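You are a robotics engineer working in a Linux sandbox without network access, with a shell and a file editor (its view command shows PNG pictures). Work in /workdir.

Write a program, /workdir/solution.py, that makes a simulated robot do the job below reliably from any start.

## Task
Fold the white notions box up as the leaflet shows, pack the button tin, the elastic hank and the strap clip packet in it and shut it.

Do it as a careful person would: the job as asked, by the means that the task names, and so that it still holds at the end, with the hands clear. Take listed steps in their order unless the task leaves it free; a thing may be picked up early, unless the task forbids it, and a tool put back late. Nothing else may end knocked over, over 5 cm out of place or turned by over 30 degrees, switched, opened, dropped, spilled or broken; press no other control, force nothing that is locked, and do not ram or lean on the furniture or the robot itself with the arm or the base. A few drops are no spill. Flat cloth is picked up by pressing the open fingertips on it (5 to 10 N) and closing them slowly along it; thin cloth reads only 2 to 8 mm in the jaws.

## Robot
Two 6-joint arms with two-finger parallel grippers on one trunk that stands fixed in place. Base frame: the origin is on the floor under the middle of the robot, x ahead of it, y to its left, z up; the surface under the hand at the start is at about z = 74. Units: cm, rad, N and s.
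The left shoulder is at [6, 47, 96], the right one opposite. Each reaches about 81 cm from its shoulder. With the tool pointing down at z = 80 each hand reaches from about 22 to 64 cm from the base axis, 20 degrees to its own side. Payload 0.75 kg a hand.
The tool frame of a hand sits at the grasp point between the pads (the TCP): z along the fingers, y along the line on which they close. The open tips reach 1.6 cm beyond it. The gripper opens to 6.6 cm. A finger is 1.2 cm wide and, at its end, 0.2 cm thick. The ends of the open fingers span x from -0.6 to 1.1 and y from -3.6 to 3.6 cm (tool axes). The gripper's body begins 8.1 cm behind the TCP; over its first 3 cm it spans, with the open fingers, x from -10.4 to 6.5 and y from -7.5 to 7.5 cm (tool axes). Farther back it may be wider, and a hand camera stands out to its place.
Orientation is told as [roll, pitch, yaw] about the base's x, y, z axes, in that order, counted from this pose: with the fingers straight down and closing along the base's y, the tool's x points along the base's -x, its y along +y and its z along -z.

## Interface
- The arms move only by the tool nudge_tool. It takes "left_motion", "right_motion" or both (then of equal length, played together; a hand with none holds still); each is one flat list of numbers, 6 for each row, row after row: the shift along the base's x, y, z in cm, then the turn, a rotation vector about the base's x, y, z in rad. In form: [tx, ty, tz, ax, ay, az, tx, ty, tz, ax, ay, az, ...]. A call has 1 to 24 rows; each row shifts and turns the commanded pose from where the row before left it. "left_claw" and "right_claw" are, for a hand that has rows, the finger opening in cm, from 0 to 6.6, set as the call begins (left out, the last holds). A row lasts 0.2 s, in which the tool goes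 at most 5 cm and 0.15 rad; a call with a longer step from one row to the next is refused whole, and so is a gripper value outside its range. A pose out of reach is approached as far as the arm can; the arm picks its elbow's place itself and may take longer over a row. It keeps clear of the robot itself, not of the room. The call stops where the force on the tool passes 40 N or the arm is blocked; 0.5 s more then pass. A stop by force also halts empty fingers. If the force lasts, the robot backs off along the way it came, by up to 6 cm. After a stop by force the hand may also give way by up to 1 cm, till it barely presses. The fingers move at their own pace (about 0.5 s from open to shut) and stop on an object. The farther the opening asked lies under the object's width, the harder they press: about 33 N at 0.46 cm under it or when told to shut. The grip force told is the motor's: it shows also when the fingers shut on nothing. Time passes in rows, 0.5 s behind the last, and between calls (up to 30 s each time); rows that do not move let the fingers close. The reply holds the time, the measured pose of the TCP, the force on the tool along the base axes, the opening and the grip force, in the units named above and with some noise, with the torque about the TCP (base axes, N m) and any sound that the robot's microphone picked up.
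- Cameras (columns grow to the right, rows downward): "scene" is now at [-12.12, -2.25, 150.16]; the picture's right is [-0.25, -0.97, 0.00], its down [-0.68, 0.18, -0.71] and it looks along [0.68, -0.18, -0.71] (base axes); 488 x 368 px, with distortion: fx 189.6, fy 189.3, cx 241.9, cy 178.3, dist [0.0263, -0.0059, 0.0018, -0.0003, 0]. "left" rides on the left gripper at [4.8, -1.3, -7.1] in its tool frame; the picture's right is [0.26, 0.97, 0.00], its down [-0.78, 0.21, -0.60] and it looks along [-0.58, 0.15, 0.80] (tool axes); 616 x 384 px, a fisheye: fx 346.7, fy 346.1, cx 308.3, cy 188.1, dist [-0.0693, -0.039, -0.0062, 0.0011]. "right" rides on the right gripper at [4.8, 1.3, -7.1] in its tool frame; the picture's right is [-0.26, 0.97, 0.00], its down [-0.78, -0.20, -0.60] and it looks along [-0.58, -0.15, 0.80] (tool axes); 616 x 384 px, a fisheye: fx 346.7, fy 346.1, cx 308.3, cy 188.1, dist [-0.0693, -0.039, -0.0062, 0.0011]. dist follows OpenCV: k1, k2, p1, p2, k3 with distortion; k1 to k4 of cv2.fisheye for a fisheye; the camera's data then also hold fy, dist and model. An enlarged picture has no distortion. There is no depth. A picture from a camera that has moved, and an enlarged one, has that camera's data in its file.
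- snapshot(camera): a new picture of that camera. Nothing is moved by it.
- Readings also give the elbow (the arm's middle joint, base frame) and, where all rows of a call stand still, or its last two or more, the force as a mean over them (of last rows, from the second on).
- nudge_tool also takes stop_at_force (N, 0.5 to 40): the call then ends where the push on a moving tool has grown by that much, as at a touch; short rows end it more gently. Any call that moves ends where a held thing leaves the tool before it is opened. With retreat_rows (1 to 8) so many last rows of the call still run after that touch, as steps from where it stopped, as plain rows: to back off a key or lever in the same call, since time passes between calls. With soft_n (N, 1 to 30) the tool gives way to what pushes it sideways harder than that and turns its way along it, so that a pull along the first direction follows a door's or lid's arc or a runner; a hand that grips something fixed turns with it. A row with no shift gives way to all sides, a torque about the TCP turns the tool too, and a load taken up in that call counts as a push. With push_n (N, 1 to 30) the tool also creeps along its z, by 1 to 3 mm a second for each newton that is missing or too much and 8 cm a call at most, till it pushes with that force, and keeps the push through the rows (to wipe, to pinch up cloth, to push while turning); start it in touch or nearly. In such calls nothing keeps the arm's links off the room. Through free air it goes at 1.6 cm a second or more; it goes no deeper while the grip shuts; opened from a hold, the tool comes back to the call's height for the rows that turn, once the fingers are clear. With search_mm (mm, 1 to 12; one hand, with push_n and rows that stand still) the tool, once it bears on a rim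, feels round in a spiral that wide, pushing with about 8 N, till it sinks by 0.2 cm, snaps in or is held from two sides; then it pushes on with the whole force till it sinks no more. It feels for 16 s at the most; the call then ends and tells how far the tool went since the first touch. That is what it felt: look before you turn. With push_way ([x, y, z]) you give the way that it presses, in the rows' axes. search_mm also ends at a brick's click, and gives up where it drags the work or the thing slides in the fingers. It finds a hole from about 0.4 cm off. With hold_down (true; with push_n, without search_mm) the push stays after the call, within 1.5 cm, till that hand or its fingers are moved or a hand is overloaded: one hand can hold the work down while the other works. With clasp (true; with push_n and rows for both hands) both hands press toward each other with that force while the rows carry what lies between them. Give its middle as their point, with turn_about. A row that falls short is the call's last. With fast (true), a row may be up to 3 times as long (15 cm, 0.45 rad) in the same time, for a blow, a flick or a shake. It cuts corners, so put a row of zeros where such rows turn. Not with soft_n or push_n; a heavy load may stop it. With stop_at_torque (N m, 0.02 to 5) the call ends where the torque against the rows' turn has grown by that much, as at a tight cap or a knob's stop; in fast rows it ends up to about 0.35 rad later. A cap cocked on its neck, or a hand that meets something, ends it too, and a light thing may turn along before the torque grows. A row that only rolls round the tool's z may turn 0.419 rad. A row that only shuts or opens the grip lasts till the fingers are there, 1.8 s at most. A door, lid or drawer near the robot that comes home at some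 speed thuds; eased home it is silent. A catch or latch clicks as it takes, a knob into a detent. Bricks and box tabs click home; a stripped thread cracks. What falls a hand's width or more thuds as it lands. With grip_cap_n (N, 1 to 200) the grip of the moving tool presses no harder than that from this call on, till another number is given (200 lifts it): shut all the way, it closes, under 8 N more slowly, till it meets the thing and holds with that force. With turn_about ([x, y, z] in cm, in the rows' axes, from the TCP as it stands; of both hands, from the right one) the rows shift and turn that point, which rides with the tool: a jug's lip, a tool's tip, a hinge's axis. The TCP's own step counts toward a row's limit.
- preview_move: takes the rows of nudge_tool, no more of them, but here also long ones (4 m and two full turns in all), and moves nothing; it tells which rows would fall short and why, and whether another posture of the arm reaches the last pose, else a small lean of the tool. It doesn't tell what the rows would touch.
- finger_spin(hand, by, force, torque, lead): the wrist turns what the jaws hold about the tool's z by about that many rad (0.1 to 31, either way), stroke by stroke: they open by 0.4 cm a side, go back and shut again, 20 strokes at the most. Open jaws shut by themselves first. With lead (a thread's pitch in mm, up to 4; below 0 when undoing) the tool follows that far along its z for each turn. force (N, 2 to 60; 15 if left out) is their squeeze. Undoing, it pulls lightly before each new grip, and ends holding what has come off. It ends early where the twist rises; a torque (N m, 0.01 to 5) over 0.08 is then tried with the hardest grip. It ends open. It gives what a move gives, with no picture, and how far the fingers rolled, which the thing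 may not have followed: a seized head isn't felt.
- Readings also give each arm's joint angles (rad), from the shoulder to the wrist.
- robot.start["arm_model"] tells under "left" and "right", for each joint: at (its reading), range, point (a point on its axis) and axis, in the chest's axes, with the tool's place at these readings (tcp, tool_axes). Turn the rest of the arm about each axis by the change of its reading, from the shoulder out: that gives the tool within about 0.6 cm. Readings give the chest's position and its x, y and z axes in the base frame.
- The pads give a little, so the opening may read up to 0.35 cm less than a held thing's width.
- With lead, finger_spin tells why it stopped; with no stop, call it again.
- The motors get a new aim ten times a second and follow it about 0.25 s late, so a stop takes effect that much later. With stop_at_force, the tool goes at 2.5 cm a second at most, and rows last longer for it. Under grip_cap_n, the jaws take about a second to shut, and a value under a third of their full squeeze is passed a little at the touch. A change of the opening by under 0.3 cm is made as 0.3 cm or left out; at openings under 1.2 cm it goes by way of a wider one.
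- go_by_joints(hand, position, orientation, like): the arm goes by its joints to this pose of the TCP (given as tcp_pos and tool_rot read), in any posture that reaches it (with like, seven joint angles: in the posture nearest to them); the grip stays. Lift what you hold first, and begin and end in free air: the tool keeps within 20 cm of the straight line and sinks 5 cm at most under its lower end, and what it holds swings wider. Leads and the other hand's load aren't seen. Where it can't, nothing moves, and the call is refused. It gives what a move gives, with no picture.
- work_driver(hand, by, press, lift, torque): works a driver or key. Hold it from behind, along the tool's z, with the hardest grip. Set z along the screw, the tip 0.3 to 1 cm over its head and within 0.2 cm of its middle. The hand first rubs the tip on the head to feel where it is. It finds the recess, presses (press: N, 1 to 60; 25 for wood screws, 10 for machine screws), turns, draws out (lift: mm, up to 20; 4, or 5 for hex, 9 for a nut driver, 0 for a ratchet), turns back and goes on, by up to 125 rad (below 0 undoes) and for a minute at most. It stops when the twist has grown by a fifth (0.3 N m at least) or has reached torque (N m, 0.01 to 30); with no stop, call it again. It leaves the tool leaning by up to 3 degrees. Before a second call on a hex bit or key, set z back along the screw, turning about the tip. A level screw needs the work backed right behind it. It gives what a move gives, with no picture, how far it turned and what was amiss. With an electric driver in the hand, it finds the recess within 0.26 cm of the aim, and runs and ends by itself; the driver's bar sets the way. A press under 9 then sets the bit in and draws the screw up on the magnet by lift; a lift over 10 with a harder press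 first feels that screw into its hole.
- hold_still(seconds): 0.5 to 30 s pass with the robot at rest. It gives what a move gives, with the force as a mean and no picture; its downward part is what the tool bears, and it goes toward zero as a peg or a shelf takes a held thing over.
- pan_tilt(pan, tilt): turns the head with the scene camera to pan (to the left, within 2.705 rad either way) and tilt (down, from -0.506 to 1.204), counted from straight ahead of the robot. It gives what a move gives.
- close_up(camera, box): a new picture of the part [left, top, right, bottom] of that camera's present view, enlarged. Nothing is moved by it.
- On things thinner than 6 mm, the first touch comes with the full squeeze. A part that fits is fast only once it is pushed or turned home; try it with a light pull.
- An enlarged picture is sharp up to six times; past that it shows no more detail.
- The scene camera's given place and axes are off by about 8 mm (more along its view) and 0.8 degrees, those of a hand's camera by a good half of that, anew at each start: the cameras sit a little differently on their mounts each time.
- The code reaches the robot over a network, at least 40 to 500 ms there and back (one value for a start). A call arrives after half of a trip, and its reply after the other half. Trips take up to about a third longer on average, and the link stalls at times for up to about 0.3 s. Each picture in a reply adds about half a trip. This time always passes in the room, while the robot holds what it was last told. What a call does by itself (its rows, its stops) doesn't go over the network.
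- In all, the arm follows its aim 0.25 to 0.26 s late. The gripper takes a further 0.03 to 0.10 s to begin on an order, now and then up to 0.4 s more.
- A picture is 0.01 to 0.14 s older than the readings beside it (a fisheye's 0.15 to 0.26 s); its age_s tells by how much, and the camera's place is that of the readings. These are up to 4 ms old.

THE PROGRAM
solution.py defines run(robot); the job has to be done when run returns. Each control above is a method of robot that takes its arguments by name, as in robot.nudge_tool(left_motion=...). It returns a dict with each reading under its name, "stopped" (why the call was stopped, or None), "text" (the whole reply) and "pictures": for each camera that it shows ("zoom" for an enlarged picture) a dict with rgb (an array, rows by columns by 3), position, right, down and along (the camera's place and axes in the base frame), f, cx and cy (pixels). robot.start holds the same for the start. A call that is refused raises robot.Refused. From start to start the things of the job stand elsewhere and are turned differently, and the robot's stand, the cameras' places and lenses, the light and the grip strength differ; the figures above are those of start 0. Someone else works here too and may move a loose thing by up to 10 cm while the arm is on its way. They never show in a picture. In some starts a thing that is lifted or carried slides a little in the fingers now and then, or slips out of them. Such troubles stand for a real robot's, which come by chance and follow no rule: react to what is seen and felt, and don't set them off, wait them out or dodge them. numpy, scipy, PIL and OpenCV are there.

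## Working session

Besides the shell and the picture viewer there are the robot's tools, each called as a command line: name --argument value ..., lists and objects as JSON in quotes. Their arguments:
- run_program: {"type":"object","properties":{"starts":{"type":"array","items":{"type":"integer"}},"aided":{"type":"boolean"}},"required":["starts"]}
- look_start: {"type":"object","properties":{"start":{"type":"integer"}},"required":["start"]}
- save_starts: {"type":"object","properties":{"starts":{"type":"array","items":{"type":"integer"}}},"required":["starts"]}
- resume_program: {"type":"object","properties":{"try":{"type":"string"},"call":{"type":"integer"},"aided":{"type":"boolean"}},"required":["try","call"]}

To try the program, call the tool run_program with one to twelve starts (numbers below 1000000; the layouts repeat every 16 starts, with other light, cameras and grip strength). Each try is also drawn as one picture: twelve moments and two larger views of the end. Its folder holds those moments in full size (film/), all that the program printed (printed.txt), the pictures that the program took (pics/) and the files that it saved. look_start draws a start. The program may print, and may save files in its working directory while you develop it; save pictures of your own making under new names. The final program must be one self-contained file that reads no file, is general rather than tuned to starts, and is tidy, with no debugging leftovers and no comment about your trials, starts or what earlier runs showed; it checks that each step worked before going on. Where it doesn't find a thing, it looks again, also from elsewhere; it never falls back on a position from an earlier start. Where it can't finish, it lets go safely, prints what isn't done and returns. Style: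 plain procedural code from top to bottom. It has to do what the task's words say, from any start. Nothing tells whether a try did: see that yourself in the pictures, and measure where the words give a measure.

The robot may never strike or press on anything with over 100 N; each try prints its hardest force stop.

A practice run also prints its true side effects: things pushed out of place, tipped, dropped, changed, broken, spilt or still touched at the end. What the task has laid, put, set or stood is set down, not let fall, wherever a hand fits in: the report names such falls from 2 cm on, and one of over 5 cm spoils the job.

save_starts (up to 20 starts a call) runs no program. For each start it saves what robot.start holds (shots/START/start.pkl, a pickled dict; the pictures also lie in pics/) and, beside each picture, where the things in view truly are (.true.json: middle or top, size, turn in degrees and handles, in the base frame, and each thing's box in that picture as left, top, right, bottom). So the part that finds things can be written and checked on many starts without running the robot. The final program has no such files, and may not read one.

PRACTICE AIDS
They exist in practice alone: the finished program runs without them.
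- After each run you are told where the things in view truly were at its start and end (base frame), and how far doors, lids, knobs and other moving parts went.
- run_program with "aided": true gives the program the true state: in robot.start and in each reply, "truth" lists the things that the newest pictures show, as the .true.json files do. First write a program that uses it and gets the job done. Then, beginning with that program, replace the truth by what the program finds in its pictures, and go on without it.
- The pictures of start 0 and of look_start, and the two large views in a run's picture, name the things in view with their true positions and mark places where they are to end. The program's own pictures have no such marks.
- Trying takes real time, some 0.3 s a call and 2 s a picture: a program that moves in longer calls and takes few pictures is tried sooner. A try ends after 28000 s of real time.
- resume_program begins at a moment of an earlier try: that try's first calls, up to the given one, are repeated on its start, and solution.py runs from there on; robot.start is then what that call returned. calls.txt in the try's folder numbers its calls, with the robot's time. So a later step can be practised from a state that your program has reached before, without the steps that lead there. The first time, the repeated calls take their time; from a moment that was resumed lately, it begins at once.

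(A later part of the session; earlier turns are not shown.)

```bash
cd /workdir; cat src/a_base.py src/b_model.py src/c_arm.py
```

```text
"""Fold the notions box, pack it and shut it.

Lengths are in cm, fold angles in degrees. In the box's own frame x points away from the robot,
y towards the double front wall and z up; the lid lies on the side of negative y.
"""
from types import SimpleNamespace

import cv2
import numpy as np
from scipy.ndimage import map_coordinates
from scipy.spatial import ConvexHull
from scipy.spatial.transform import Rotation

HANDS = ('left', 'right')
UP = np.array([0.0, 0.0, 1.0])
S = SimpleNamespace(clicks=0, holder=None)


class Trouble(Exception):
    """A step can't be finished."""


# ---------------------------------------------------------------- geometry

def unit(v):
    return np.asarray(v, float) / np.linalg.norm(v)


def turn(vector):
    return Rotation.from_rotvec(vector).as_matrix()


def turn_vector(matrix):
    return Rotation.from_matrix(matrix).as_rotvec()


def wrap(angle):
    return (angle + np.pi) % (2 * np.pi) - np.pi


def tool_axes(fingers, closing):
    """Tool axes for fingers that point one way and close, as nearly as they can, along another."""
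    z = unit(fingers)
    y = unit(np.asarray(closing, float) - z * np.dot(closing, z))
    return np.column_stack([np.cross(y, z), y, z])


def inside(points, outline):
    """Which of the points lie in the polygon."""
    a = np.asarray(outline, float)
    b = np.roll(a, -1, axis=0)
    x, y = points[:, :1], points[:, 1:2]
    crosses = (a[:, 1] > y) != (b[:, 1] > y)
    at = a[:, 0] + (y - a[:, 1]) * (b[:, 0] - a[:, 0]) / (b[:, 1] - a[:, 1] + 1e-12)
    return (crosses & (x < at)).sum(1) % 2 == 1


def mirror(points):
    return [(-x, y) for x, y in points[::-1]]


def both(half):
    return half + mirror(half)


def block(xs, ys, zs):
    return [(x, y, z) for x in xs for y in ys for z in zs]


# ---------------------------------------------------------------- the box

TABLE = 74.0
HALF = 0.15
SIDE = [(8.15, -8.35), (12.35, -8.35), (12.35, 8.35), (8.15, 8.35)]
FRONT_EAR = [(8.4, 8.32), (12.2, 8.32), (12.2, 11.78), (11.18, 13.8), (8.4, 13.8)]
BACK_EAR = [(8.4, -13.28), (11.2, -13.28), (12.18, -11.3), (12.18, -8.33), (8.4, -8.33)]
WING = [(7.7, -28.5), (11.15, -27.15), (11.15, -17.32), (10.52, -16.05), (9.83, -14.95), (9.07, -14.11),
        (8.35, -13.65), (7.7, -13.5)]
INNER_WALL = [(7.8, 13.63), (7.5, 17.6), (6.16, 17.6), (6.02, 17.9), (2.9, 17.9), (2.72, 17.6)]
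SLOT = [(2.65, 8.15), (6.25, 8.15), (6.25, 7.72), (2.65, 7.72)]

# Each panel of the flat blank: the panel it hangs on, a point of its crease, the way it runs from there, its outline.
PANELS = {
    'floor': (None, (0, 0), (0, 0), both([(8.15, -8.68), (8.15, 8.65)])),
    'far side': ('floor', (8.15, 0), (1, 0), SIDE),
    'near side': ('floor', (-8.15, 0), (-1, 0), mirror(SIDE)),
    'far front ear': ('far side', (10.3, 8.32), (0, 1), FRONT_EAR),
    'near front ear': ('near side', (-10.3, 8.32), (0, 1), mirror(FRONT_EAR)),
    'far back ear': ('far side', (10.3, -8.33), (0, -1), BACK_EAR),
    'near back ear': ('near side', (-10.3, -8.33), (0, -1), mirror(BACK_EAR)),
    'front wall': ('floor', (0, 8.65), (0, 1), both([(8.22, 8.65), (8.22, 12.95)])),
    'wall top': ('front wall', (0, 12.95), (0, 1), both([(7.8, 12.95), (7.8, 13.63)])),
    'inner wall': ('wall top', (0, 13.63), (0, 1), both(INNER_WALL)),
    'back wall': ('floor', (0, -8.68), (0, -1), both([(8.1, -12.98), (8.1, -8.68)])),
    'lid': ('back wall', (0, -12.98), (0, -1), both([(7.7, -29.28), (7.7, -12.98)])),
    'far wing': ('lid', (7.7, -21), (1, 0), WING),
    'near wing': ('lid', (-7.7, -21), (-1, 0), mirror(WING)),
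    'flap': ('lid', (0, -29.28), (0, -1), both([(6.05, -32.6), (7.16, -29.28)])),
}
NAMES = list(PANELS)
PIVOT = np.array([[*PANELS[n][1], 0.0] for n in NAMES])
HINGE = np.array([[PANELS[n][2][1], -PANELS[n][2][0], 0.0] for n in NAMES])


def ancestors(name):
    return [] if name is None else [name] + ancestors(PANELS[name][0])


CARRIES = np.array([[hinge in ancestors(panel) for hinge in NAMES] for panel in NAMES])


def cut_edges(step=0.35):
    """Points on both faces of the blank's cut edges: their panels, their places and the outward directions."""
    found = []
    loops = [(k, PANELS[n][3]) for k, n in enumerate(NAMES)] + [(0, SLOT), (0, mirror(SLOT))]
    for number, (k, outline) in enumerate(loops):
        for a, b in zip(np.array(outline), np.roll(outline, -1, axis=0)):
            length = np.linalg.norm(b - a)
            out = np.array([b[1] - a[1], a[0] - b[0]]) / length
            count = int(length / step + 0.3)
            for p in a + np.outer((np.arange(count) + 0.5) / max(count, 1), b - a):
                joined = any(inside((p + 0.08 * out)[None], PANELS[n][3])[0] for n in NAMES)
                if number >= len(NAMES) or not joined:
                    found += [[k, *p, level, *out, 0] for level in (-HALF, HALF)]
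    found = np.array(found)
    return found[:, 0].astype(int), found[:, 1:4], found[:, 4:7]


EDGE_PANEL, EDGE_AT, EDGE_OUT = cut_edges()


def panel_frames(place, folds):
    """The rotations and offsets that carry the flat panels into the base frame (folds in rad)."""
    turns = turn(HINGE * folds[:, None])
    Rs, ts = [turn(UP * place[2])], [np.array([place[0], place[1], TABLE + HALF])]
    for k in range(1, len(NAMES)):
        parent = NAMES.index(PANELS[NAMES[k]][0])
        Rs.append(Rs[parent] @ turns[k])
        ts.append(ts[parent] + Rs[parent] @ (PIVOT[k] - turns[k] @ PIVOT[k]))
    return np.array(Rs), np.array(ts)


def carried(frames, panels, points):
    return np.einsum('nij,nj->ni', frames[0][panels], points) + frames[1][panels]


def seen_edges(frames, eye):
    """Which edge points show a step from white card to the dark cut or the table, where, and along and across which ways."""
    Rs, ts = frames
    points = carried(frames, EDGE_PANEL, EDGE_AT)
    face = Rs[EDGE_PANEL, :, 2] * np.sign(EDGE_AT[:, 2:])
    out = np.einsum('nij,nj->ni', Rs[EDGE_PANEL], EDGE_OUT)
    sight = (eye - points) / np.linalg.norm(eye - points, axis=1)[:, None]
    own_face, cut = (face * sight).sum(1) > 0.12, (out * sight).sum(1) > 0.3
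    hidden, backed = np.zeros((2, len(points)), bool)
    for k, name in enumerate(NAMES):
        a, e = (points - ts[k]) @ Rs[k], (eye - ts[k]) @ Rs[k]
        for level in (-HALF, HALF):
            t = (level - a[:, 2]) / (e[2] - a[:, 2])
            hit = (EDGE_PANEL != k) & inside(a + t[:, None] * (e - a), PANELS[name][3])
            hidden |= hit & (t > 1e-4) & (t < 1)
            backed |= hit & (t < -1e-4) & (level * e[2] > 0)
    seen = ~hidden & np.where(cut, own_face | backed, own_face & ~backed)
    return seen, EDGE_AT * (1 - 0.25 * np.outer(cut, UP)), np.cross(out, face), np.where(cut[:, None], -face, out)


# ---------------------------------------------------------------- what is believed

# One vector holds the box's place, its folds, both arms' joint offsets and the head camera's error.
PLACE = slice(0, 3)
FOLDS = slice(3, 18)
OFFSET = {'left': slice(18, 24), 'right': slice(24, 30)}
HEAD = slice(30, 36)


def reset_belief():
    S.x = np.zeros(36)
    joints = np.radians([2.5, 0.6, 0.8, 5, 3, 4])
    S.cov = np.diag(np.r_[10, 10, 1, np.full(15, 0.004), joints, joints, 0.8, 0.8, 0.8, 0.015, 0.015, 0.015] ** 2)


def fold(name):
    return np.degrees(S.x[FOLDS][NAMES.index(name)])


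def fold_doubt(name):
    return np.degrees(np.sqrt(np.diag(S.cov)[FOLDS][NAMES.index(name)]))


def expect(name, angle, doubt):
    """Forget what was seen of a fold and take it to be at about this angle."""
    k = FOLDS.start + NAMES.index(name)
    S.x[k] = np.radians(angle)
    S.cov[k, :] = S.cov[:, k] = 0
    S.cov[k, k] = np.radians(doubt) ** 2


def loosen(shift, folds=0.0):
    """Allow for the box having slid, and its folds having changed, by about this much."""
    S.cov[PLACE, PLACE] += np.diag([shift, shift, shift / 10]) ** 2
    S.cov[FOLDS, FOLDS] += np.diag((np.abs(S.x[FOLDS]) > 0.1) * np.radians(folds)) ** 2


def box_axes():
    return turn(UP * S.x[2])


def at_box(point):
    """A point of the box's frame, whose z counts from the table, in the base frame."""
    return box_axes() @ np.asarray(point, float) + [S.x[0], S.x[1], TABLE]


def in_box(point):
    return (np.asarray(point, float) - [S.x[0], S.x[1], TABLE]) @ box_axes()


# ---------------------------------------------------------------- the arms

TIP = np.array([0.3, 0.0, 1.6])
FINGER = [(x, y, z) for z, xs, ys in ((1.6, (-0.2, 0.8), (0.0, 0.2)), (-3.7, (-2.05, 2.15), (0.45, 2.1)),
                                      (-5.4, (-2.75, 3.25), (0.6, 2.8)), (-8.0, (-2.15, 2.65), (0.6, 2.8)))
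          for x in xs for y in ys]
HAND_BODY = [block((-2.3, 2.8), (-7.7, 7.7), (-11, -8)), block((-3, 3.5), (-3, 3), (-22, -8)),
             block((-10.5, 0), (-2.8, 2.8), (-15.5, -9.5)), block((2, 6.3), (-2.6, 2.6), (-9.5, -5.8))]
OPEN = 6.6
STIFFNESS = np.array([84.0, 275.0, 290.0, 47.0, 90.0, 10.0])


def load_arm(hand):
    model = S.robot.start['arm_model'][hand]
    used = [k for k, axis in enumerate(model['axis']) if np.any(axis)]
    chest = np.array(S.robot.start['chest position'])
    return SimpleNamespace(
        used=used, at=np.array(model['at'])[used], range=np.array(model['range'])[used],
        axis=np.array([unit(model['axis'][k]) for k in used]), point=np.array(model['point'])[used] + chest,
        tcp=np.array(model['tcp']) + chest, axes=Rotation.from_matrix(np.array(model['tool_axes']).T).as_matrix(),
        aim=None, lead=None, push=None, bend=None, sent=None, moves=0, slack=np.zeros(6), mount=None)


def chain(hand, q):
    """The TCP, the tool axes, and the joints' axes and points at these joint angles."""
    arm = S.arm[hand]
    R, t, axes, points = np.eye(3), np.zeros(3), [], []
    for axis, point, T in zip(arm.axis, arm.point, turn(arm.axis * (q - arm.at)[:, None])):
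        axes.append(R @ axis)
        points.append(R @ point + t)
        t, R = t + R @ (point - T @ point), R @ T
    return R @ arm.tcp + t, R @ arm.axes, np.array(axes), np.array(points)


def solve_joints(hand, pose, q):
    """Joint angles near q for a pose of the TCP, and by how much they miss it."""
    low, high = S.arm[hand].range.T
    for _ in range(50):
        p, R, axes, points = chain(hand, q)
        miss = np.r_[pose[0] - p, 20 * turn_vector(pose[1] @ R.T)]
        if np.abs(miss).max() < 2e-3:
            break
        J = np.vstack([np.cross(axes, p - points).T, 20 * axes.T])
        step = np.linalg.solve(J.T @ J + 0.1 * np.eye(6), J.T @ miss)
        q = np.clip(q + step / max(1.0, np.abs(step).max() / 0.3), low + 0.12, high - 0.12)
    return q, np.abs(miss).max()


def posture(hand, pose):
    """Joint angles for a pose anywhere in reach, with the wrist not flipped; None if there are none."""
    for roll in (0.0, 2.0, -2.0):
        q, miss = solve_joints(hand, pose, np.array([0.7, 0.5, 1.2, 0.0, 1.2, roll]))
        if miss < 0.02 and abs(q[3]) < 2.0:
            return q
    return None


def ease(hand, poses):
    """The least margin, in rad, that the poses leave to a stretched arm, a straight wrist and the joints' ends."""
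    low, high = S.arm[hand].range.T
    q, least = posture(hand, poses[0]), 0.5
    if q is None:
        return -1.0
    for pose in poses:
        q, miss = solve_joints(hand, pose, q)
        least = min(least, q[2] - 0.25, abs(q[4]) - 0.1, (q - low).min(), (high - q).min(), 0.5 - 10 * miss)
    return least


def easiest(hand, choices, poses_for):
    """The choice whose poses the arm takes most easily; the earlier choices are preferred."""
    return choices[int(np.argmax([ease(hand, poses_for(c)) - 0.02 * k for k, c in enumerate(choices)]))]


def read_pose(hand):
    angles = Rotation.from_euler('xyz', S.reading[hand + '_tool_rot']).as_matrix()
    return np.array(S.reading[hand + '_tcp_pos'], float), angles @ np.diag([-1.0, 1.0, -1.0])


def read_joints(hand):
    """The motors' joint angles, worked out from the pose reading, which is the finer one."""
    return solve_joints(hand, read_pose(hand), np.array(S.reading[hand + '_joint angles'])[S.arm[hand].used])[0]


def offset(hand):
    return S.x[OFFSET[hand]] + S.arm[hand].slack


def pose_now(hand):
    """Where the TCP truly is."""
    return chain(hand, read_joints(hand) + offset(hand))[:2]


def pose_aimed(hand):
    """Where the TCP would be if nothing were in its way."""
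    return chain(hand, S.arm[hand].aim + offset(hand))[:2]


def tip_now(hand, point=TIP):
    p, R = pose_now(hand)
    return p + R @ point


def opening(hand):
    return S.reading[hand + '_grip_width']


def note(reply):
    if 'left_tcp_pos' in reply:
        S.reading = reply
    S.clicks += sum(line.count('click') for line in reply['text'].splitlines() if line.startswith('heard'))
    return reply


def give(hand, q):
    """How far the joints sag under the arm's weight, and how far friction lets them lag."""
    p, R, axes, points = chain(hand, q)
    elbow, grip = (np.cross(axes, centre - points)[:, 2] / 100 for centre in (points[2], p - 10 * R[:, 2]))
    sag = -np.array([0, 1.98, 0.99, 5.88, 3.07, 0]) * grip - [0, 1.32 * elbow[1], 0, 0, 0, 0]
    return np.radians(sag), np.radians([0.04, 0.13 + 1.4 * abs(grip[1]), 0.42, 0.2, 0.18, 0.22])


def bend_for(hand, q, force):
    """How far the joints have to be told beyond their angles for the fingertips to push with this force."""
    p, R, axes, points = chain(hand, q)
    return np.cross(axes, (p + R @ TIP - points) / 100) @ force / STIFFNESS


def command_for(hand, q):
    """The pose to ask for, so that the motors come to rest at these angles."""
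    arm = S.arm[hand]
    return chain(hand, q + arm.bend + arm.lead - give(hand, q)[0])[:2]


def start_from_here(hand):
    """Take the arm's aim to be where it stands."""
    arm = S.arm[hand]
    arm.aim, arm.moves = read_joints(hand), 0
    arm.lead, arm.push, arm.bend = np.zeros(6), np.zeros(3), np.zeros(6)
    arm.sent = command_for(hand, arm.aim)


def in_free_air(hand):
    """After a move on which the hand touched nothing, learn what the arm was truly told."""
    arm = S.arm[hand]
    q = read_joints(hand)
    gain = 1.0 if arm.moves == 0 else 0.5
    p, R = command_for(hand, q)
    arm.sent = arm.sent[0] + gain * (p - arm.sent[0]), turn(gain * turn_vector(R @ arm.sent[1].T)) @ arm.sent[1]
    arm.aim, arm.moves = q, arm.moves + 1


def drive(paths, claws=None, pushes=None, **options):
    """Play paths of true joint angles, one set to a row, leading each joint by its sag, friction and load.

    A hand's push is given row by row, or as one force that is reached within three rows.
    Returns why the motion was stopped, or None.
    """
    count = max(len(path) for path in paths.values())
    forces = {}
    for hand in paths:
        now, goal = S.arm[hand].push, (pushes or {}).get(hand, S.arm[hand].push)
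        ramp = np.minimum(1, np.arange(1, count + 1) / min(3, count))
        forces[hand] = goal if np.ndim(goal) == 2 else now + np.outer(ramp, goal - now)
    for first in range(0, count, 24):
        call = dict(options)
        for hand, path in paths.items():
            arm, rows = S.arm[hand], []
            for k in range(first, min(first + 24, count)):
                aim, arm.push = path[min(k, len(path) - 1)] - offset(hand), forces[hand][min(k, len(forces[hand]) - 1)]
                lag, bend = give(hand, aim)[1], bend_for(hand, aim, arm.push)
                arm.lead = np.clip(arm.lead + 8 * (aim + bend - arm.aim - arm.bend), -lag, lag)
                arm.aim, arm.bend = aim, bend
                p, R = command_for(hand, aim)
                step, swing = p - arm.sent[0], turn_vector(R @ arm.sent[1].T)
                over = max(1.0, np.linalg.norm(step) / 4.9, np.linalg.norm(swing) / 0.148)
                arm.sent = arm.sent[0] + step / over, turn(swing / over) @ arm.sent[1]
                rows += [*step / over, *swing / over]
            call[hand + '_motion'] = [float(v) for v in rows]
            if claws and hand in claws:
                call[hand + '_claw'] = float(claws[hand])
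        stopped = note(S.robot.nudge_tool(**call))['stopped']
        if stopped:
            for hand in HANDS:
                start_from_here(hand)
            return stopped
    return None


def line_path(hand, poses, pace):
    """Joint angles along straight lines through the poses, at this many cm to a row."""
    q = S.arm[hand].aim + offset(hand)
    p, R = chain(hand, q)[:2]
    path = []
    for p_next, R_next in poses:
        swing = turn_vector(R_next @ R.T)
        count = max(1, int(np.ceil(max(np.linalg.norm(p_next - p) / pace, np.linalg.norm(swing) / min(0.11, 0.1 * pace)))))
        for t in np.arange(1, count + 1) / count:
            q, miss = solve_joints(hand, (p + t * (p_next - p), turn(t * swing) @ R), q)
            if miss > 0.5:
                raise Trouble(f'the {hand} hand does not reach {np.round(p_next, 1)}')
            path.append(q)
        p, R = p_next, R_next
    return path


def glide(hand, poses, pace=1.0, claw=None, push=None, **options):
    claws, pushes = (None if value is None else {hand: value} for value in (claw, push))
    return drive({hand: line_path(hand, poses, pace)}, claws, pushes, **options)


def follow(hand, steps, claw=None, **options):
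    """Play poses, one to a row, each with the force that the fingertips are to push with there."""
    q, path = S.arm[hand].aim + offset(hand), []
    for pose, _ in steps:
        q, miss = solve_joints(hand, pose, q)
        if miss > 0.5:
            raise Trouble(f'the {hand} hand does not reach {np.round(pose[0], 1)}')
        path.append(q)
    forces = np.array([force for _, force in steps])
    return drive({hand: path}, None if claw is None else {hand: claw}, {hand: forces}, **options)


def shift(hand, by, pace=1.0, **options):
    p, R = pose_aimed(hand)
    return glide(hand, [(p + by, R)], pace, **options)


def settle(hand, pose, within=0.17, tries=3):
    """Correct the hand, which touches nothing, until it stands at the pose."""
    for _ in range(tries):
        p, R = pose_now(hand)
        if np.linalg.norm(pose[0] - p) < within and np.linalg.norm(turn_vector(pose[1] @ R.T)) < 0.02:
            return
        glide(hand, [pose], 1.5)
        in_free_air(hand)


def joint_path(hand, pose):
    """Joint angles from here to a pose, with all joints turning evenly."""
    goal = posture(hand, pose)
    if goal is None:
        raise Trouble(f'the {hand} hand does not reach {np.round(pose[0], 1)}')
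    start = S.arm[hand].aim + offset(hand)
    fine = [chain(hand, start + t * (goal - start))[:2] for t in np.linspace(0, 1, 11)]
    rate = max(max(np.linalg.norm(b[0] - a[0]) / 3.5, np.linalg.norm(turn_vector(b[1] @ a[1].T)) / 0.115)
               for a, b in zip(fine, fine[1:]))
    count = max(1, int(np.ceil(10 * rate)))
    return [start + (goal - start) * k / count for k in range(1, count + 1)]


def travel(poses, claws=None):
    """Swing one or both hands through free air."""
    stopped = drive({hand: joint_path(hand, pose) for hand, pose in poses.items()}, claws)
    for hand in poses:
        in_free_air(hand)
    return stopped


def box_pose(point, fingers, closing, on_hand=TIP):
    """The pose that puts a point of the hand at a point of the box, with directions in the box's frame."""
    R = box_axes() @ tool_axes(fingers, closing)
    return at_box(point) - R @ on_hand, R
```

```bash
cd /workdir; cat src/d_vision.py src/e_start.py
```

```text
# ---------------------------------------------------------------- cameras

MOUNT_AT = np.array([4.82, 1.28, -7.09])
MOUNT_AXES = np.array([[-0.2560, 0.9667, 0.0], [-0.7758, -0.2054, -0.5966], [-0.5767, -0.1528, 0.8026]]).T


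def project(cam, points):
    """Pixels of points of the base frame."""
    d = np.atleast_2d(points) - cam['position']
    x, y, z = d @ cam['right'], d @ cam['down'], d @ cam['along']
    k = cam.get('dist')
    if cam.get('model') == 'fisheye':
        r = np.hypot(x, y) + 1e-12
        t = np.minimum(np.arctan2(r, z), 1.25)
        scale = t * (1 + k[0] * t ** 2 + k[1] * t ** 4 + k[2] * t ** 6 + k[3] * t ** 8) / r
        u, v = x * scale, y * scale
    else:
        u, v = x / z, y / z
        if cam.get('model') == 'radial':
            r2 = u * u + v * v
            scale = 1 + k[0] * r2 + k[1] * r2 ** 2 + k[4] * r2 ** 3
            u, v = (u * scale + 2 * k[2] * u * v + k[3] * (r2 + 2 * u * u),
                    v * scale + k[2] * (r2 + 2 * v * v) + 2 * k[3] * u * v)
    return np.column_stack([cam['cx'] + cam['f'] * u, cam['cy'] + cam.get('fy', cam['f']) * v])


def placed(picture, position, axes):
    return dict(picture, position=position, right=axes[:, 0], down=axes[:, 1], along=axes[:, 2])


def in_view(cam, points, border=4):
    rows, cols = cam['rgb'].shape[:2]
    u, v = project(cam, points).T
    d = points - cam['position']
    ahead = d @ cam['along'] > 0.52 * np.linalg.norm(d, axis=1)
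    return ahead & (u > border) & (u < cols - 1 - border) & (v > border) & (v < rows - 1 - border)


def hidden_by(solid, eye, points, margin):
    """Which of the sight lines to the points pass through the convex solid."""
    planes = ConvexHull(solid).equations
    start = planes[:, :3] @ eye + planes[:, 3] - margin
    rate = (points - eye) @ planes[:, :3].T
    t = -start / np.where(np.abs(rate) < 1e-9, 1e-9, rate)
    return np.where(rate < 0, t, 0).max(1).clip(0) < np.where(rate >= 0, t, 1).min(1).clip(None, 1)


def finger_solids(width):
    return [np.array([(x, side * (y + width / 2), z) for x, y, z in FINGER]) for side in (-1, 1)]


def robot_solids(hand):
    """Convex pieces of an arm and its hand, as they stand now."""
    p, R, _, points = chain(hand, read_joints(hand) + offset(hand))
    solids = [np.array(s) @ R.T + p for s in finger_solids(opening(hand)) + HAND_BODY]
    cube = np.array(block((-4, 4), (-4, 4), (-4, 4)))
    return solids + [np.vstack([points[a] + cube, points[b] + cube]) for a, b in ((1, 2), (2, 4))]


def shade(picture, colours=(0.0, 0.0, 1.0)):
    """Log brightness; in blue, unless told otherwise, where the card's brown cut is dark."""
    return np.log(cv2.GaussianBlur((picture['rgb'] @ colours).astype(np.float32), (0, 0), 0.7) + 8)


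def find_edges(image, at, normal, reach):
    """Along each normal, the best step from light to dark: its offset, its height and its light side."""
    offsets = np.arange(-reach - 2, reach + 2.1, 0.5)
    q = at[:, None] + offsets[None, :, None] * normal[:, None]
    line = map_coordinates(image, [q[..., 1], q[..., 0]], order=1, mode='nearest')
    drop, offsets = line[:, :-4] - line[:, 4:], offsets[2:-2]
    peak = (drop[:, 1:-1] >= drop[:, :-2]) & (drop[:, 1:-1] >= drop[:, 2:])
    k = (peak * np.minimum(drop[:, 1:-1], 0.35) * np.exp(-0.5 * (offsets[1:-1] / reach) ** 2)).argmax(1) + 1
    i = np.arange(len(k))
    a, b, c = drop[i, k - 1], drop[i, k], drop[i, k + 1]
    between = 0.5 * np.clip(0.5 * (a - c) / (a - 2 * b + c - 1e-9), -1, 1)
    return offsets[k] + between, b * peak[i, k - 1], line[i, k - 1]


def edge_normals(cam, points, along, out):
    """Pixels of edge points and the normals there that point to the outer side."""
    at = project(cam, points)
    tangent = project(cam, points + 0.01 * along) - at
    normal = np.column_stack([tangent[:, 1], -tangent[:, 0]]) / (np.linalg.norm(tangent, axis=1)[:, None] + 1e-12)
    return at, normal * np.sign(((project(cam, points + 0.01 * out) - at) * normal).sum(1))[:, None]


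def finger_edges(width):
    """Points on the outline of the open fingertips in the tool frame, and the ways along and into them."""
    points, along, inward = [], [], []
    for side in (-1, 1):
        for start, way, length, into in (((0.785, width / 2 + 0.2, 1.6), (0.229, 0.349, -1), 2.6, (-1, 0, 0)),
                                         ((-0.183, width / 2, 1.6), (-0.344, 0.09, -1), 2.6, (0, 1, 0)),
                                         ((-0.183, width / 2, 1.6), (1, 0, 0), 0.97, (0, 1, 0))):
            flip = np.array([1, side, 1])
            for t in np.arange(0.15, length - 0.1, 0.12):
                points.append(flip * (np.array(start) + t * np.array(way)))
                along.append(flip * way)
                inward.append(flip * into)
    return np.array(points), np.array(along), np.array(inward)


def find_mount(hand, picture):
    """Where the hand's camera sits, from the outline of the open fingers; None if that isn't clear."""
    flip = np.diag([1.0, 1.0 if hand == 'right' else -1.0, 1.0])
    axes = flip @ MOUNT_AXES @ np.diag([flip[1, 1], 1.0, 1.0])
    points, along, inward = finger_edges(opening(hand))
    image = shade(picture, (0.33, 0.34, 0.33))
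    prior = np.diag(1 / np.array([0.3, 0.3, 0.7, 0.005, 0.005, 0.007]) ** 2)

    def camera(e):
        return placed(picture, flip @ MOUNT_AT + axes @ e[:3], axes @ turn(e[3:]))

    best = (0.6, None)
    for depth in (0.0, 1.0, -1.0):
        e = np.array([0, 0, depth, 0, 0, 0])
        for reach in (30, 18, 10, 5, 3, 2):
            at, normal = edge_normals(camera(e), points, along, inward)
            found, height, _ = find_edges(image, at, normal, reach)
            target, scale = at + found[:, None] * normal, max(0.5, reach / 4)
            for _ in range(3):
                miss, *nudged = [((project(camera(e + d), points) - target) * normal).sum(1)
                                 for d in [np.zeros(6), *(1e-5 * np.eye(6))]]
                J = (np.array(nudged) - miss).T / 1e-5
                weight = (height > 0.12) / (scale ** 2 + miss ** 2)
                e = e - np.linalg.solve(J.T @ (weight[:, None] * J) + prior, J.T @ (weight * miss) + prior @ e)
        share = np.mean((height > 0.12) & (np.abs(miss) < 1))
        if share > best[0]:
            best = (share, (camera(e)['position'], axes @ turn(e[3:])))
    return best[1]


def take(camera):
    """A picture, with what is needed to work out where it was taken from."""
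    picture = dict(note(S.robot.snapshot(camera=camera))['pictures'][camera], source=camera)
    picture['solids'] = [s for hand in HANDS if hand != camera for s in robot_solids(hand)]
    if camera == 'scene':
        S.overview = picture
    else:
        picture.update(joints=read_joints(camera), width=opening(camera))
    return picture


def take_close(centre, half_width):
    """An enlarged picture from the head camera, round a point of the base frame."""
    cam = camera_of(S.overview, S.x)[0]
    u, v = project(cam, centre)[0]
    w = half_width * cam['f'] / ((centre - cam['position']) @ cam['along'])
    rows, cols = cam['rgb'].shape[:2]
    u, v = np.clip(u, w, cols - w), np.clip(v, 0.75 * w, rows - 0.75 * w)
    box = [int(u - w), int(v - 0.75 * w), int(u + w), int(v + 0.75 * w)]
    picture = dict(note(S.robot.close_up(camera='scene', box=box))['pictures']['zoom'], source='scene')
    picture['solids'] = [s for hand in HANDS for s in robot_solids(hand)]
    return picture


def camera_of(picture, x, slack=0.0):
    """The camera of a picture as it truly stood, the own fingers before it, and the axes of its errors."""
    hand = picture['source']
    if hand == 'scene':
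        position = picture['position'] + x[HEAD][:3]
        axes = turn(x[HEAD][3:]) @ np.column_stack([picture['right'], picture['down'], picture['along']])
        return placed(picture, position, axes), [], (np.eye(3), np.tile(position, (3, 1)))
    p, R, axes, points = chain(hand, picture['joints'] + x[OFFSET[hand]] + slack)
    at, mount = S.arm[hand].mount
    return placed(picture, p + R @ at, R @ mount), [s @ R.T + p for s in finger_solids(picture['width'])], (axes, points)


# ---------------------------------------------------------------- seeing the box

SLACK = np.radians([0.12, 0.15, 0.25, 0.25, 0.3, 0.3])


def box_edges(picture, x, slack, margin):
    """The visible edge points: their numbers, places on their panels, pixels and normals towards the dark side."""
    cam, fingers, _ = camera_of(picture, x, slack)
    frames = panel_frames(x[PLACE], x[FOLDS])
    seen, local, along, dark = seen_edges(frames, cam['position'])
    points = carried(frames, EDGE_PANEL, local)
    seen &= in_view(cam, points)
    for solid in fingers:
        seen &= ~hidden_by(solid, cam['position'], points, margin)
    for solid in picture['solids']:
        seen &= ~hidden_by(solid, cam['position'], points, margin + 0.2)
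    return (np.flatnonzero(seen), local[seen], *edge_normals(cam, points[seen], along[seen], dark[seen]))


def edge_rates(picture, x, slack, which, local, normal):
    """Pixels of edge points, how they move along their normals with each unknown, and pixels per cm."""
    cam, _, (axes, pivots) = camera_of(picture, x, slack)
    frames = panel_frames(x[PLACE], x[FOLDS])
    panels = EDGE_PANEL[which]
    points = carried(frames, panels, local)
    at = project(cam, points)
    slope = np.column_stack([((project(cam, points + 1e-3 * e) - at) * normal).sum(1) * 1e3 for e in np.eye(3)])

    def about(axes, pivots):
        return np.einsum('nki,ni->nk', np.cross(axes[None], points[:, None] - pivots[None]), slope)

    J = np.zeros((len(points), len(x) + 6))
    J[:, :2] = slope[:, :2]
    J[:, 2:3] = about(UP[None], frames[1][:1])
    hinges = np.einsum('kij,kj->ki', frames[0], HINGE)
    J[:, FOLDS] = about(hinges, carried(frames, np.arange(len(NAMES)), PIVOT)) * CARRIES[panels]
    if picture['source'] == 'scene':
        J[:, HEAD] = -np.hstack([slope, about(axes, pivots)])
    else:
        J[:, OFFSET[picture['source']]] = J[:, -6:] = -about(axes, pivots)
    return at, J, np.linalg.norm(slope, axis=1)


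def fit_box(picture, start, reach):
    """Fit the belief to a picture from a first guess, searching this many pixels for each edge."""
    size = len(S.x)
    mean = np.r_[S.x, np.zeros(6)]
    prior = np.zeros((size + 6, size + 6))
    prior[:size, :size] = np.linalg.inv(S.cov)
    prior[size:, size:] = np.diag(SLACK ** -2)
    z = np.r_[start, np.zeros(6)]
    image = shade(picture)
    lit = np.percentile(image, 97) - 1.2
    fit = SimpleNamespace(share=0.0, count=0, score=-np.inf, picture=picture)
    for reach in [r for r in (40, 30, 20, 12, 8, 5, 3, 2, 2) if r <= reach]:
        which, local, at, normal = box_edges(picture, z[:size], z[size:], 0.1 + 0.01 * reach)
        if len(which) < 25:
            return fit
        found, height, light = find_edges(image, at, normal, reach)
        target, clear = at + found[:, None] * normal, (height > 0.12) & (light > lit)
        for _ in range(3):
            at, J, zoom = edge_rates(picture, z[:size], z[size:], which, local, normal)
            miss = ((at - target) * normal).sum(1)
            spread = np.hypot(max(0.4, reach / 4), 0.025 * zoom)
            weight = clear / (spread ** 2 + miss ** 2) / 6
            information = J.T @ (weight[:, None] * J) + prior
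            z = z - np.linalg.solve(information, J.T @ (weight * miss) + prior @ (z - mean))
    fit.x, fit.slack, fit.cov = z[:size], z[size:], np.linalg.inv(information)[:size, :size]
    fit.which, fit.at, fit.good = which, at, clear & (np.abs(miss) < 2.4 * spread)
    fit.share, fit.count = fit.good.mean(), fit.good.sum()
    fit.surprise = np.sqrt((z - mean) @ prior @ (z - mean))
    fit.score = fit.count - (~fit.good).sum() - fit.surprise ** 2
    return fit


def shows(fit, name):
    """Whether a fit rests on enough edge points of a panel and of those that hang on it."""
    good = fit.good[CARRIES[EDGE_PANEL[fit.which], NAMES.index(name)]]
    return good.sum() >= 6 and good.mean() > 0.6


def best_fit(picture, guesses=({},), tries=14):
    """The best of several fits. They start from guesses of some folds' angles and from places strewn widely."""
    for name, angle in guesses[0].items():
        expect(name, angle, 40)
    narrow = np.ones(len(S.x))
    narrow[[FOLDS.start + NAMES.index(name) for name in guesses[0]]] = 0.15
    strew = narrow[:, None] * np.linalg.cholesky(S.cov) @ np.random.default_rng(0).standard_normal((len(S.x), tries))
    best = None
    for n in range(tries):
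        start = S.x + strew[:, n] * (n >= len(guesses))
        for name, angle in guesses[n % len(guesses)].items():
            start[FOLDS.start + NAMES.index(name)] += np.radians(angle - fold(name))
        fit = fit_box(picture, start, 30)
        if best is None or fit.score > best.score:
            best = fit
        if n + 1 >= len(guesses) and best.share > 0.88 and best.surprise < 4 and all(shows(best, k) for k in guesses[0]):
            break
    return best


def accept(fit):
    S.x, S.cov = fit.x, fit.cov
    if fit.picture['source'] != 'scene':
        S.arm[fit.picture['source']].slack = fit.slack


GRID = 0.5
GRID_CORNER = np.array([5.0, -65.0])
GRID_SHAPE = (150, 260)


def from_above(cam, image, level):
    """An image resampled on a grid at this height: rows run along x, columns along y."""
    cells = np.indices(GRID_SHAPE).reshape(2, -1).T * GRID + GRID_CORNER
    pixels = project(cam, np.column_stack([cells, np.full(len(cells), level)])).astype(np.float32)
    return cv2.remap(image, pixels.reshape(*GRID_SHAPE, 2), None, cv2.INTER_LINEAR)


def cover(shapes, eye, level):
    """The cells of the grid that these outlines cover for the eye."""
    mask = np.zeros(GRID_SHAPE, np.uint8)
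    for points in shapes:
        flat = eye[:2] + (points - eye)[:, :2] * ((level - eye[2]) / (points[:, 2:] - eye[2]))
        cells = ((flat - GRID_CORNER) / GRID)[:, ::-1]
        cv2.fillConvexPoly(mask, cv2.convexHull((cells * 16).astype(np.int32)), 1, shift=4)
    return mask


def box_outlines(place):
    Rs, ts = panel_frames(place, S.x[FOLDS])
    return [np.array(PANELS[name][3]) @ Rs[k][:, :2].T + ts[k] for k, name in enumerate(NAMES)]


def search_box(picture, swing, within):
    """The place at which the box's outline matches a picture of the head camera best."""
    cam, level = camera_of(picture, S.x)[0], TABLE + 2 * HALF
    image = from_above(cam, shade(picture), level)
    dark, light = np.percentile(image[50:100, 70:190], [25, 85])
    image = np.clip((image - (dark + light) / 2) / (light - dark), -0.35, 0.35)
    image[cover(picture['solids'], cam['position'], level) > 0] = 0
    spectrum = np.fft.rfft2(image)
    shifts = np.stack(np.meshgrid(*[np.fft.fftfreq(n, 1 / n) * GRID for n in GRID_SHAPE], indexing='ij'), -1)
    best = (-np.inf, None)
    for yaw in S.x[2] + np.radians(np.arange(-swing, swing + 1, 2.0)):
        mask = cover(box_outlines(np.r_[S.x[:2], yaw]), cam['position'], level).astype(np.float32)
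        rim = mask - cv2.GaussianBlur(mask, (0, 0), 3)
        score = np.fft.irfft2(spectrum * np.conj(np.fft.rfft2(rim)), GRID_SHAPE)
        score[np.linalg.norm(shifts, axis=2) > within] = -np.inf
        if score.max() > best[0]:
            best = (score.max(), np.r_[S.x[:2] + shifts.reshape(-1, 2)[score.argmax()], yaw])
    return best[1]


def find_box(guesses=({},), swing=30, within=14):
    """Find the box with the head camera, wherever near its last place it now lies."""
    S.x[PLACE] = search_box(take('scene'), swing, within)
    loosen(2.0)
    fit = best_fit(take_close(at_box([0, -7, 0]), 32), guesses)
    if fit.share < 0.6 or fit.count < 60:
        return False
    accept(fit)
    return True


def look(camera, guesses=({},)):
    """Bring the belief up to date from a new picture; tells whether the box and the folds guessed at were seen."""
    picture = take(camera) if camera in HANDS else take_close(*camera)
    fit = best_fit(picture, guesses)
    if fit.share < 0.78:
        before = S.x.copy(), S.cov.copy()
        again = best_fit(picture, guesses) if find_box(guesses) else fit
        if again.score > fit.score:
            fit = again
        else:
            S.x, S.cov = before
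    if fit.share < 0.6 or fit.count < 40:
        return False
    accept(fit)
    return all(shows(fit, name) for name in guesses[0])
# ---------------------------------------------------------------- getting about

SIGN = {'left': 1, 'right': -1}
SHOULDER = {hand: np.array([6.0, 47.0 * SIGN[hand], 96.0]) for hand in HANDS}
WORK_PLACE = np.array([38.0, 3.5, 0.0])


def leaning(hand, point, lean):
    """Tool axes that lean by this many degrees towards the hand's shoulder, with the wrist not rolled."""
    away = unit((point - SHOULDER[hand]) * [1, 1, 0])
    return tool_axes(away * np.sin(np.radians(lean)) - UP * np.cos(np.radians(lean)), np.cross(UP, away))


def tip_pose(point, R):
    return point - R @ TIP, R


def raised(pose, by):
    return pose[0] + by * UP, pose[1]


def rise(hand, height):
    """Go straight up until the fingertips are this high over the table."""
    pose = pose_aimed(hand)
    missing = TABLE + height - (pose[0] + pose[1] @ TIP)[2]
    if missing > 0.3:
        glide(hand, [raised(pose, missing)], 2.0, push=0)
        in_free_air(hand)


def go(hand, pose, claw=None, height=9.0):
    """Swing the hand to a pose in free air by way of this height, over whatever stands between."""
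    rise(hand, height)
    missing = max(0.0, TABLE + height - (pose[0] + pose[1] @ TIP)[2])
    stopped = travel({hand: raised(pose, missing)}, None if claw is None else {hand: claw})
    if missing and not stopped:
        stopped = glide(hand, [pose], 2.0)
        in_free_air(hand)
    if stopped:
        raise Trouble(f'the {hand} hand was stopped on its way')


def park(*hands):
    for hand in hands:
        rise(hand, 9.0)
    travel({hand: (np.array([28.0, 36.0 * SIGN[hand], 100.0]), tool_axes(-UP, [0, 1, 0])) for hand in hands})


# ---------------------------------------------------------------- getting ready

def get_ready():
    """Find the blank, and learn from looks at it where each hand truly is."""
    travel({hand: (np.array([28.0, 36.0 * SIGN[hand], 100.0]), tool_axes(-UP, [0, 1, 0])) for hand in HANDS},
           dict.fromkeys(HANDS, OPEN))
    for pan in (0.0, 0.25, -0.25):
        note(S.robot.pan_tilt(pan=pan, tilt=0.9))
        S.x[PLACE] = 42.0, 3.0, 0.0
        if find_box(swing=70, within=25):
            break
    else:
        raise Trouble('the flat box is not to be seen')
    for hand in HANDS:
        s, seen = SIGN[hand], 0
        for point, fingers, closing in (([36, 8 * s, 94], [0.15, -0.25 * s, -1], [s, 0.6, 0]),
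                                        ([36, 4 * s, 84], [0.2, -0.35 * s, -1], [s, 0.6, 0]),
                                        ([33, 6 * s, 82], [0.05, -0.1 * s, -1], [0, 1, 0]),
                                        ([40, 4 * s, 82], [0.3, -0.5 * s, -1], [s, -0.4, 0])):
            travel({hand: tip_pose(np.array(point, float), tool_axes(fingers, closing))})
            if S.arm[hand].mount is None:
                S.arm[hand].mount = find_mount(hand, take(hand))
            seen += S.arm[hand].mount is not None and look(hand)
        if seen < 2:
            raise Trouble(f'the {hand} hand does not see the box')
        park(hand)


def slide_blank(goal):
    """Press a fingertip of each hand on the flat blank and slide it to where both reach all of it."""
    spots = {'left': np.array([0.0, 6.0, 0.0]), 'right': np.array([0.0, -20.0, 0.0])}

    def spot(hand, place):
        return turn(UP * place[2]) @ spots[hand] + [*place[:2], TABLE + 2 * HALF]

    def paths(points, pace):
        return {hand: line_path(hand, [tip_pose(p, axes[hand]) for p in points[hand]], pace) for hand in HANDS}

    for _ in range(5):
        start = S.x[PLACE].copy()
        if np.linalg.norm(start[:2] - goal[:2]) < 1.0 and abs(start[2] - goal[2]) < 0.06:
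            return
        axes = {hand: easiest(hand, [leaning(hand, spot(hand, start), lean) for lean in (0, 8, 16, 24, 32)],
                              lambda R: [tip_pose(spot(hand, place), R) for place in (start, goal)]) for hand in HANDS}
        travel({hand: tip_pose(spot(hand, start) + 5 * UP, axes[hand]) for hand in HANDS}, dict.fromkeys(HANDS, 0.0))
        loosen(0.2)
        if not look((at_box([0, -7, 0]), 32)) or np.linalg.norm(S.x[:2] - start[:2]) > 1.5:
            continue
        start = S.x[PLACE].copy()
        steps = int(max(np.linalg.norm(goal[:2] - start[:2]), 20 * abs(goal[2] - start[2])) / 0.7) + 2
        drive(paths({hand: [spot(hand, start)] for hand in HANDS}, 1.0))
        drive(paths({hand: [spot(hand, p) for p in [start] * 2 + list(np.linspace(start, goal, steps))]
                     for hand in HANDS}, 3.0), pushes=dict.fromkeys(HANDS, -5 * UP))
        for _ in range(2):
            aimed = {hand: pose_aimed(hand)[0] + axes[hand] @ TIP for hand in HANDS}
            drive(paths({hand: [aimed[hand] + (spot(hand, goal) - tip_now(hand)) * [1, 1, 0]] for hand in HANDS}, 0.5))
        drive(paths({hand: [spot(hand, goal)] * 2 + [spot(hand, goal) + 5 * UP] for hand in HANDS}, 1.5),
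              pushes=dict.fromkeys(HANDS, 0))
        for hand in HANDS:
            in_free_air(hand)
        S.x[PLACE] = goal
        loosen(2.0)
        look((at_box([0, -7, 0]), 32))
    raise Trouble('the flat box does not slide into reach')
```

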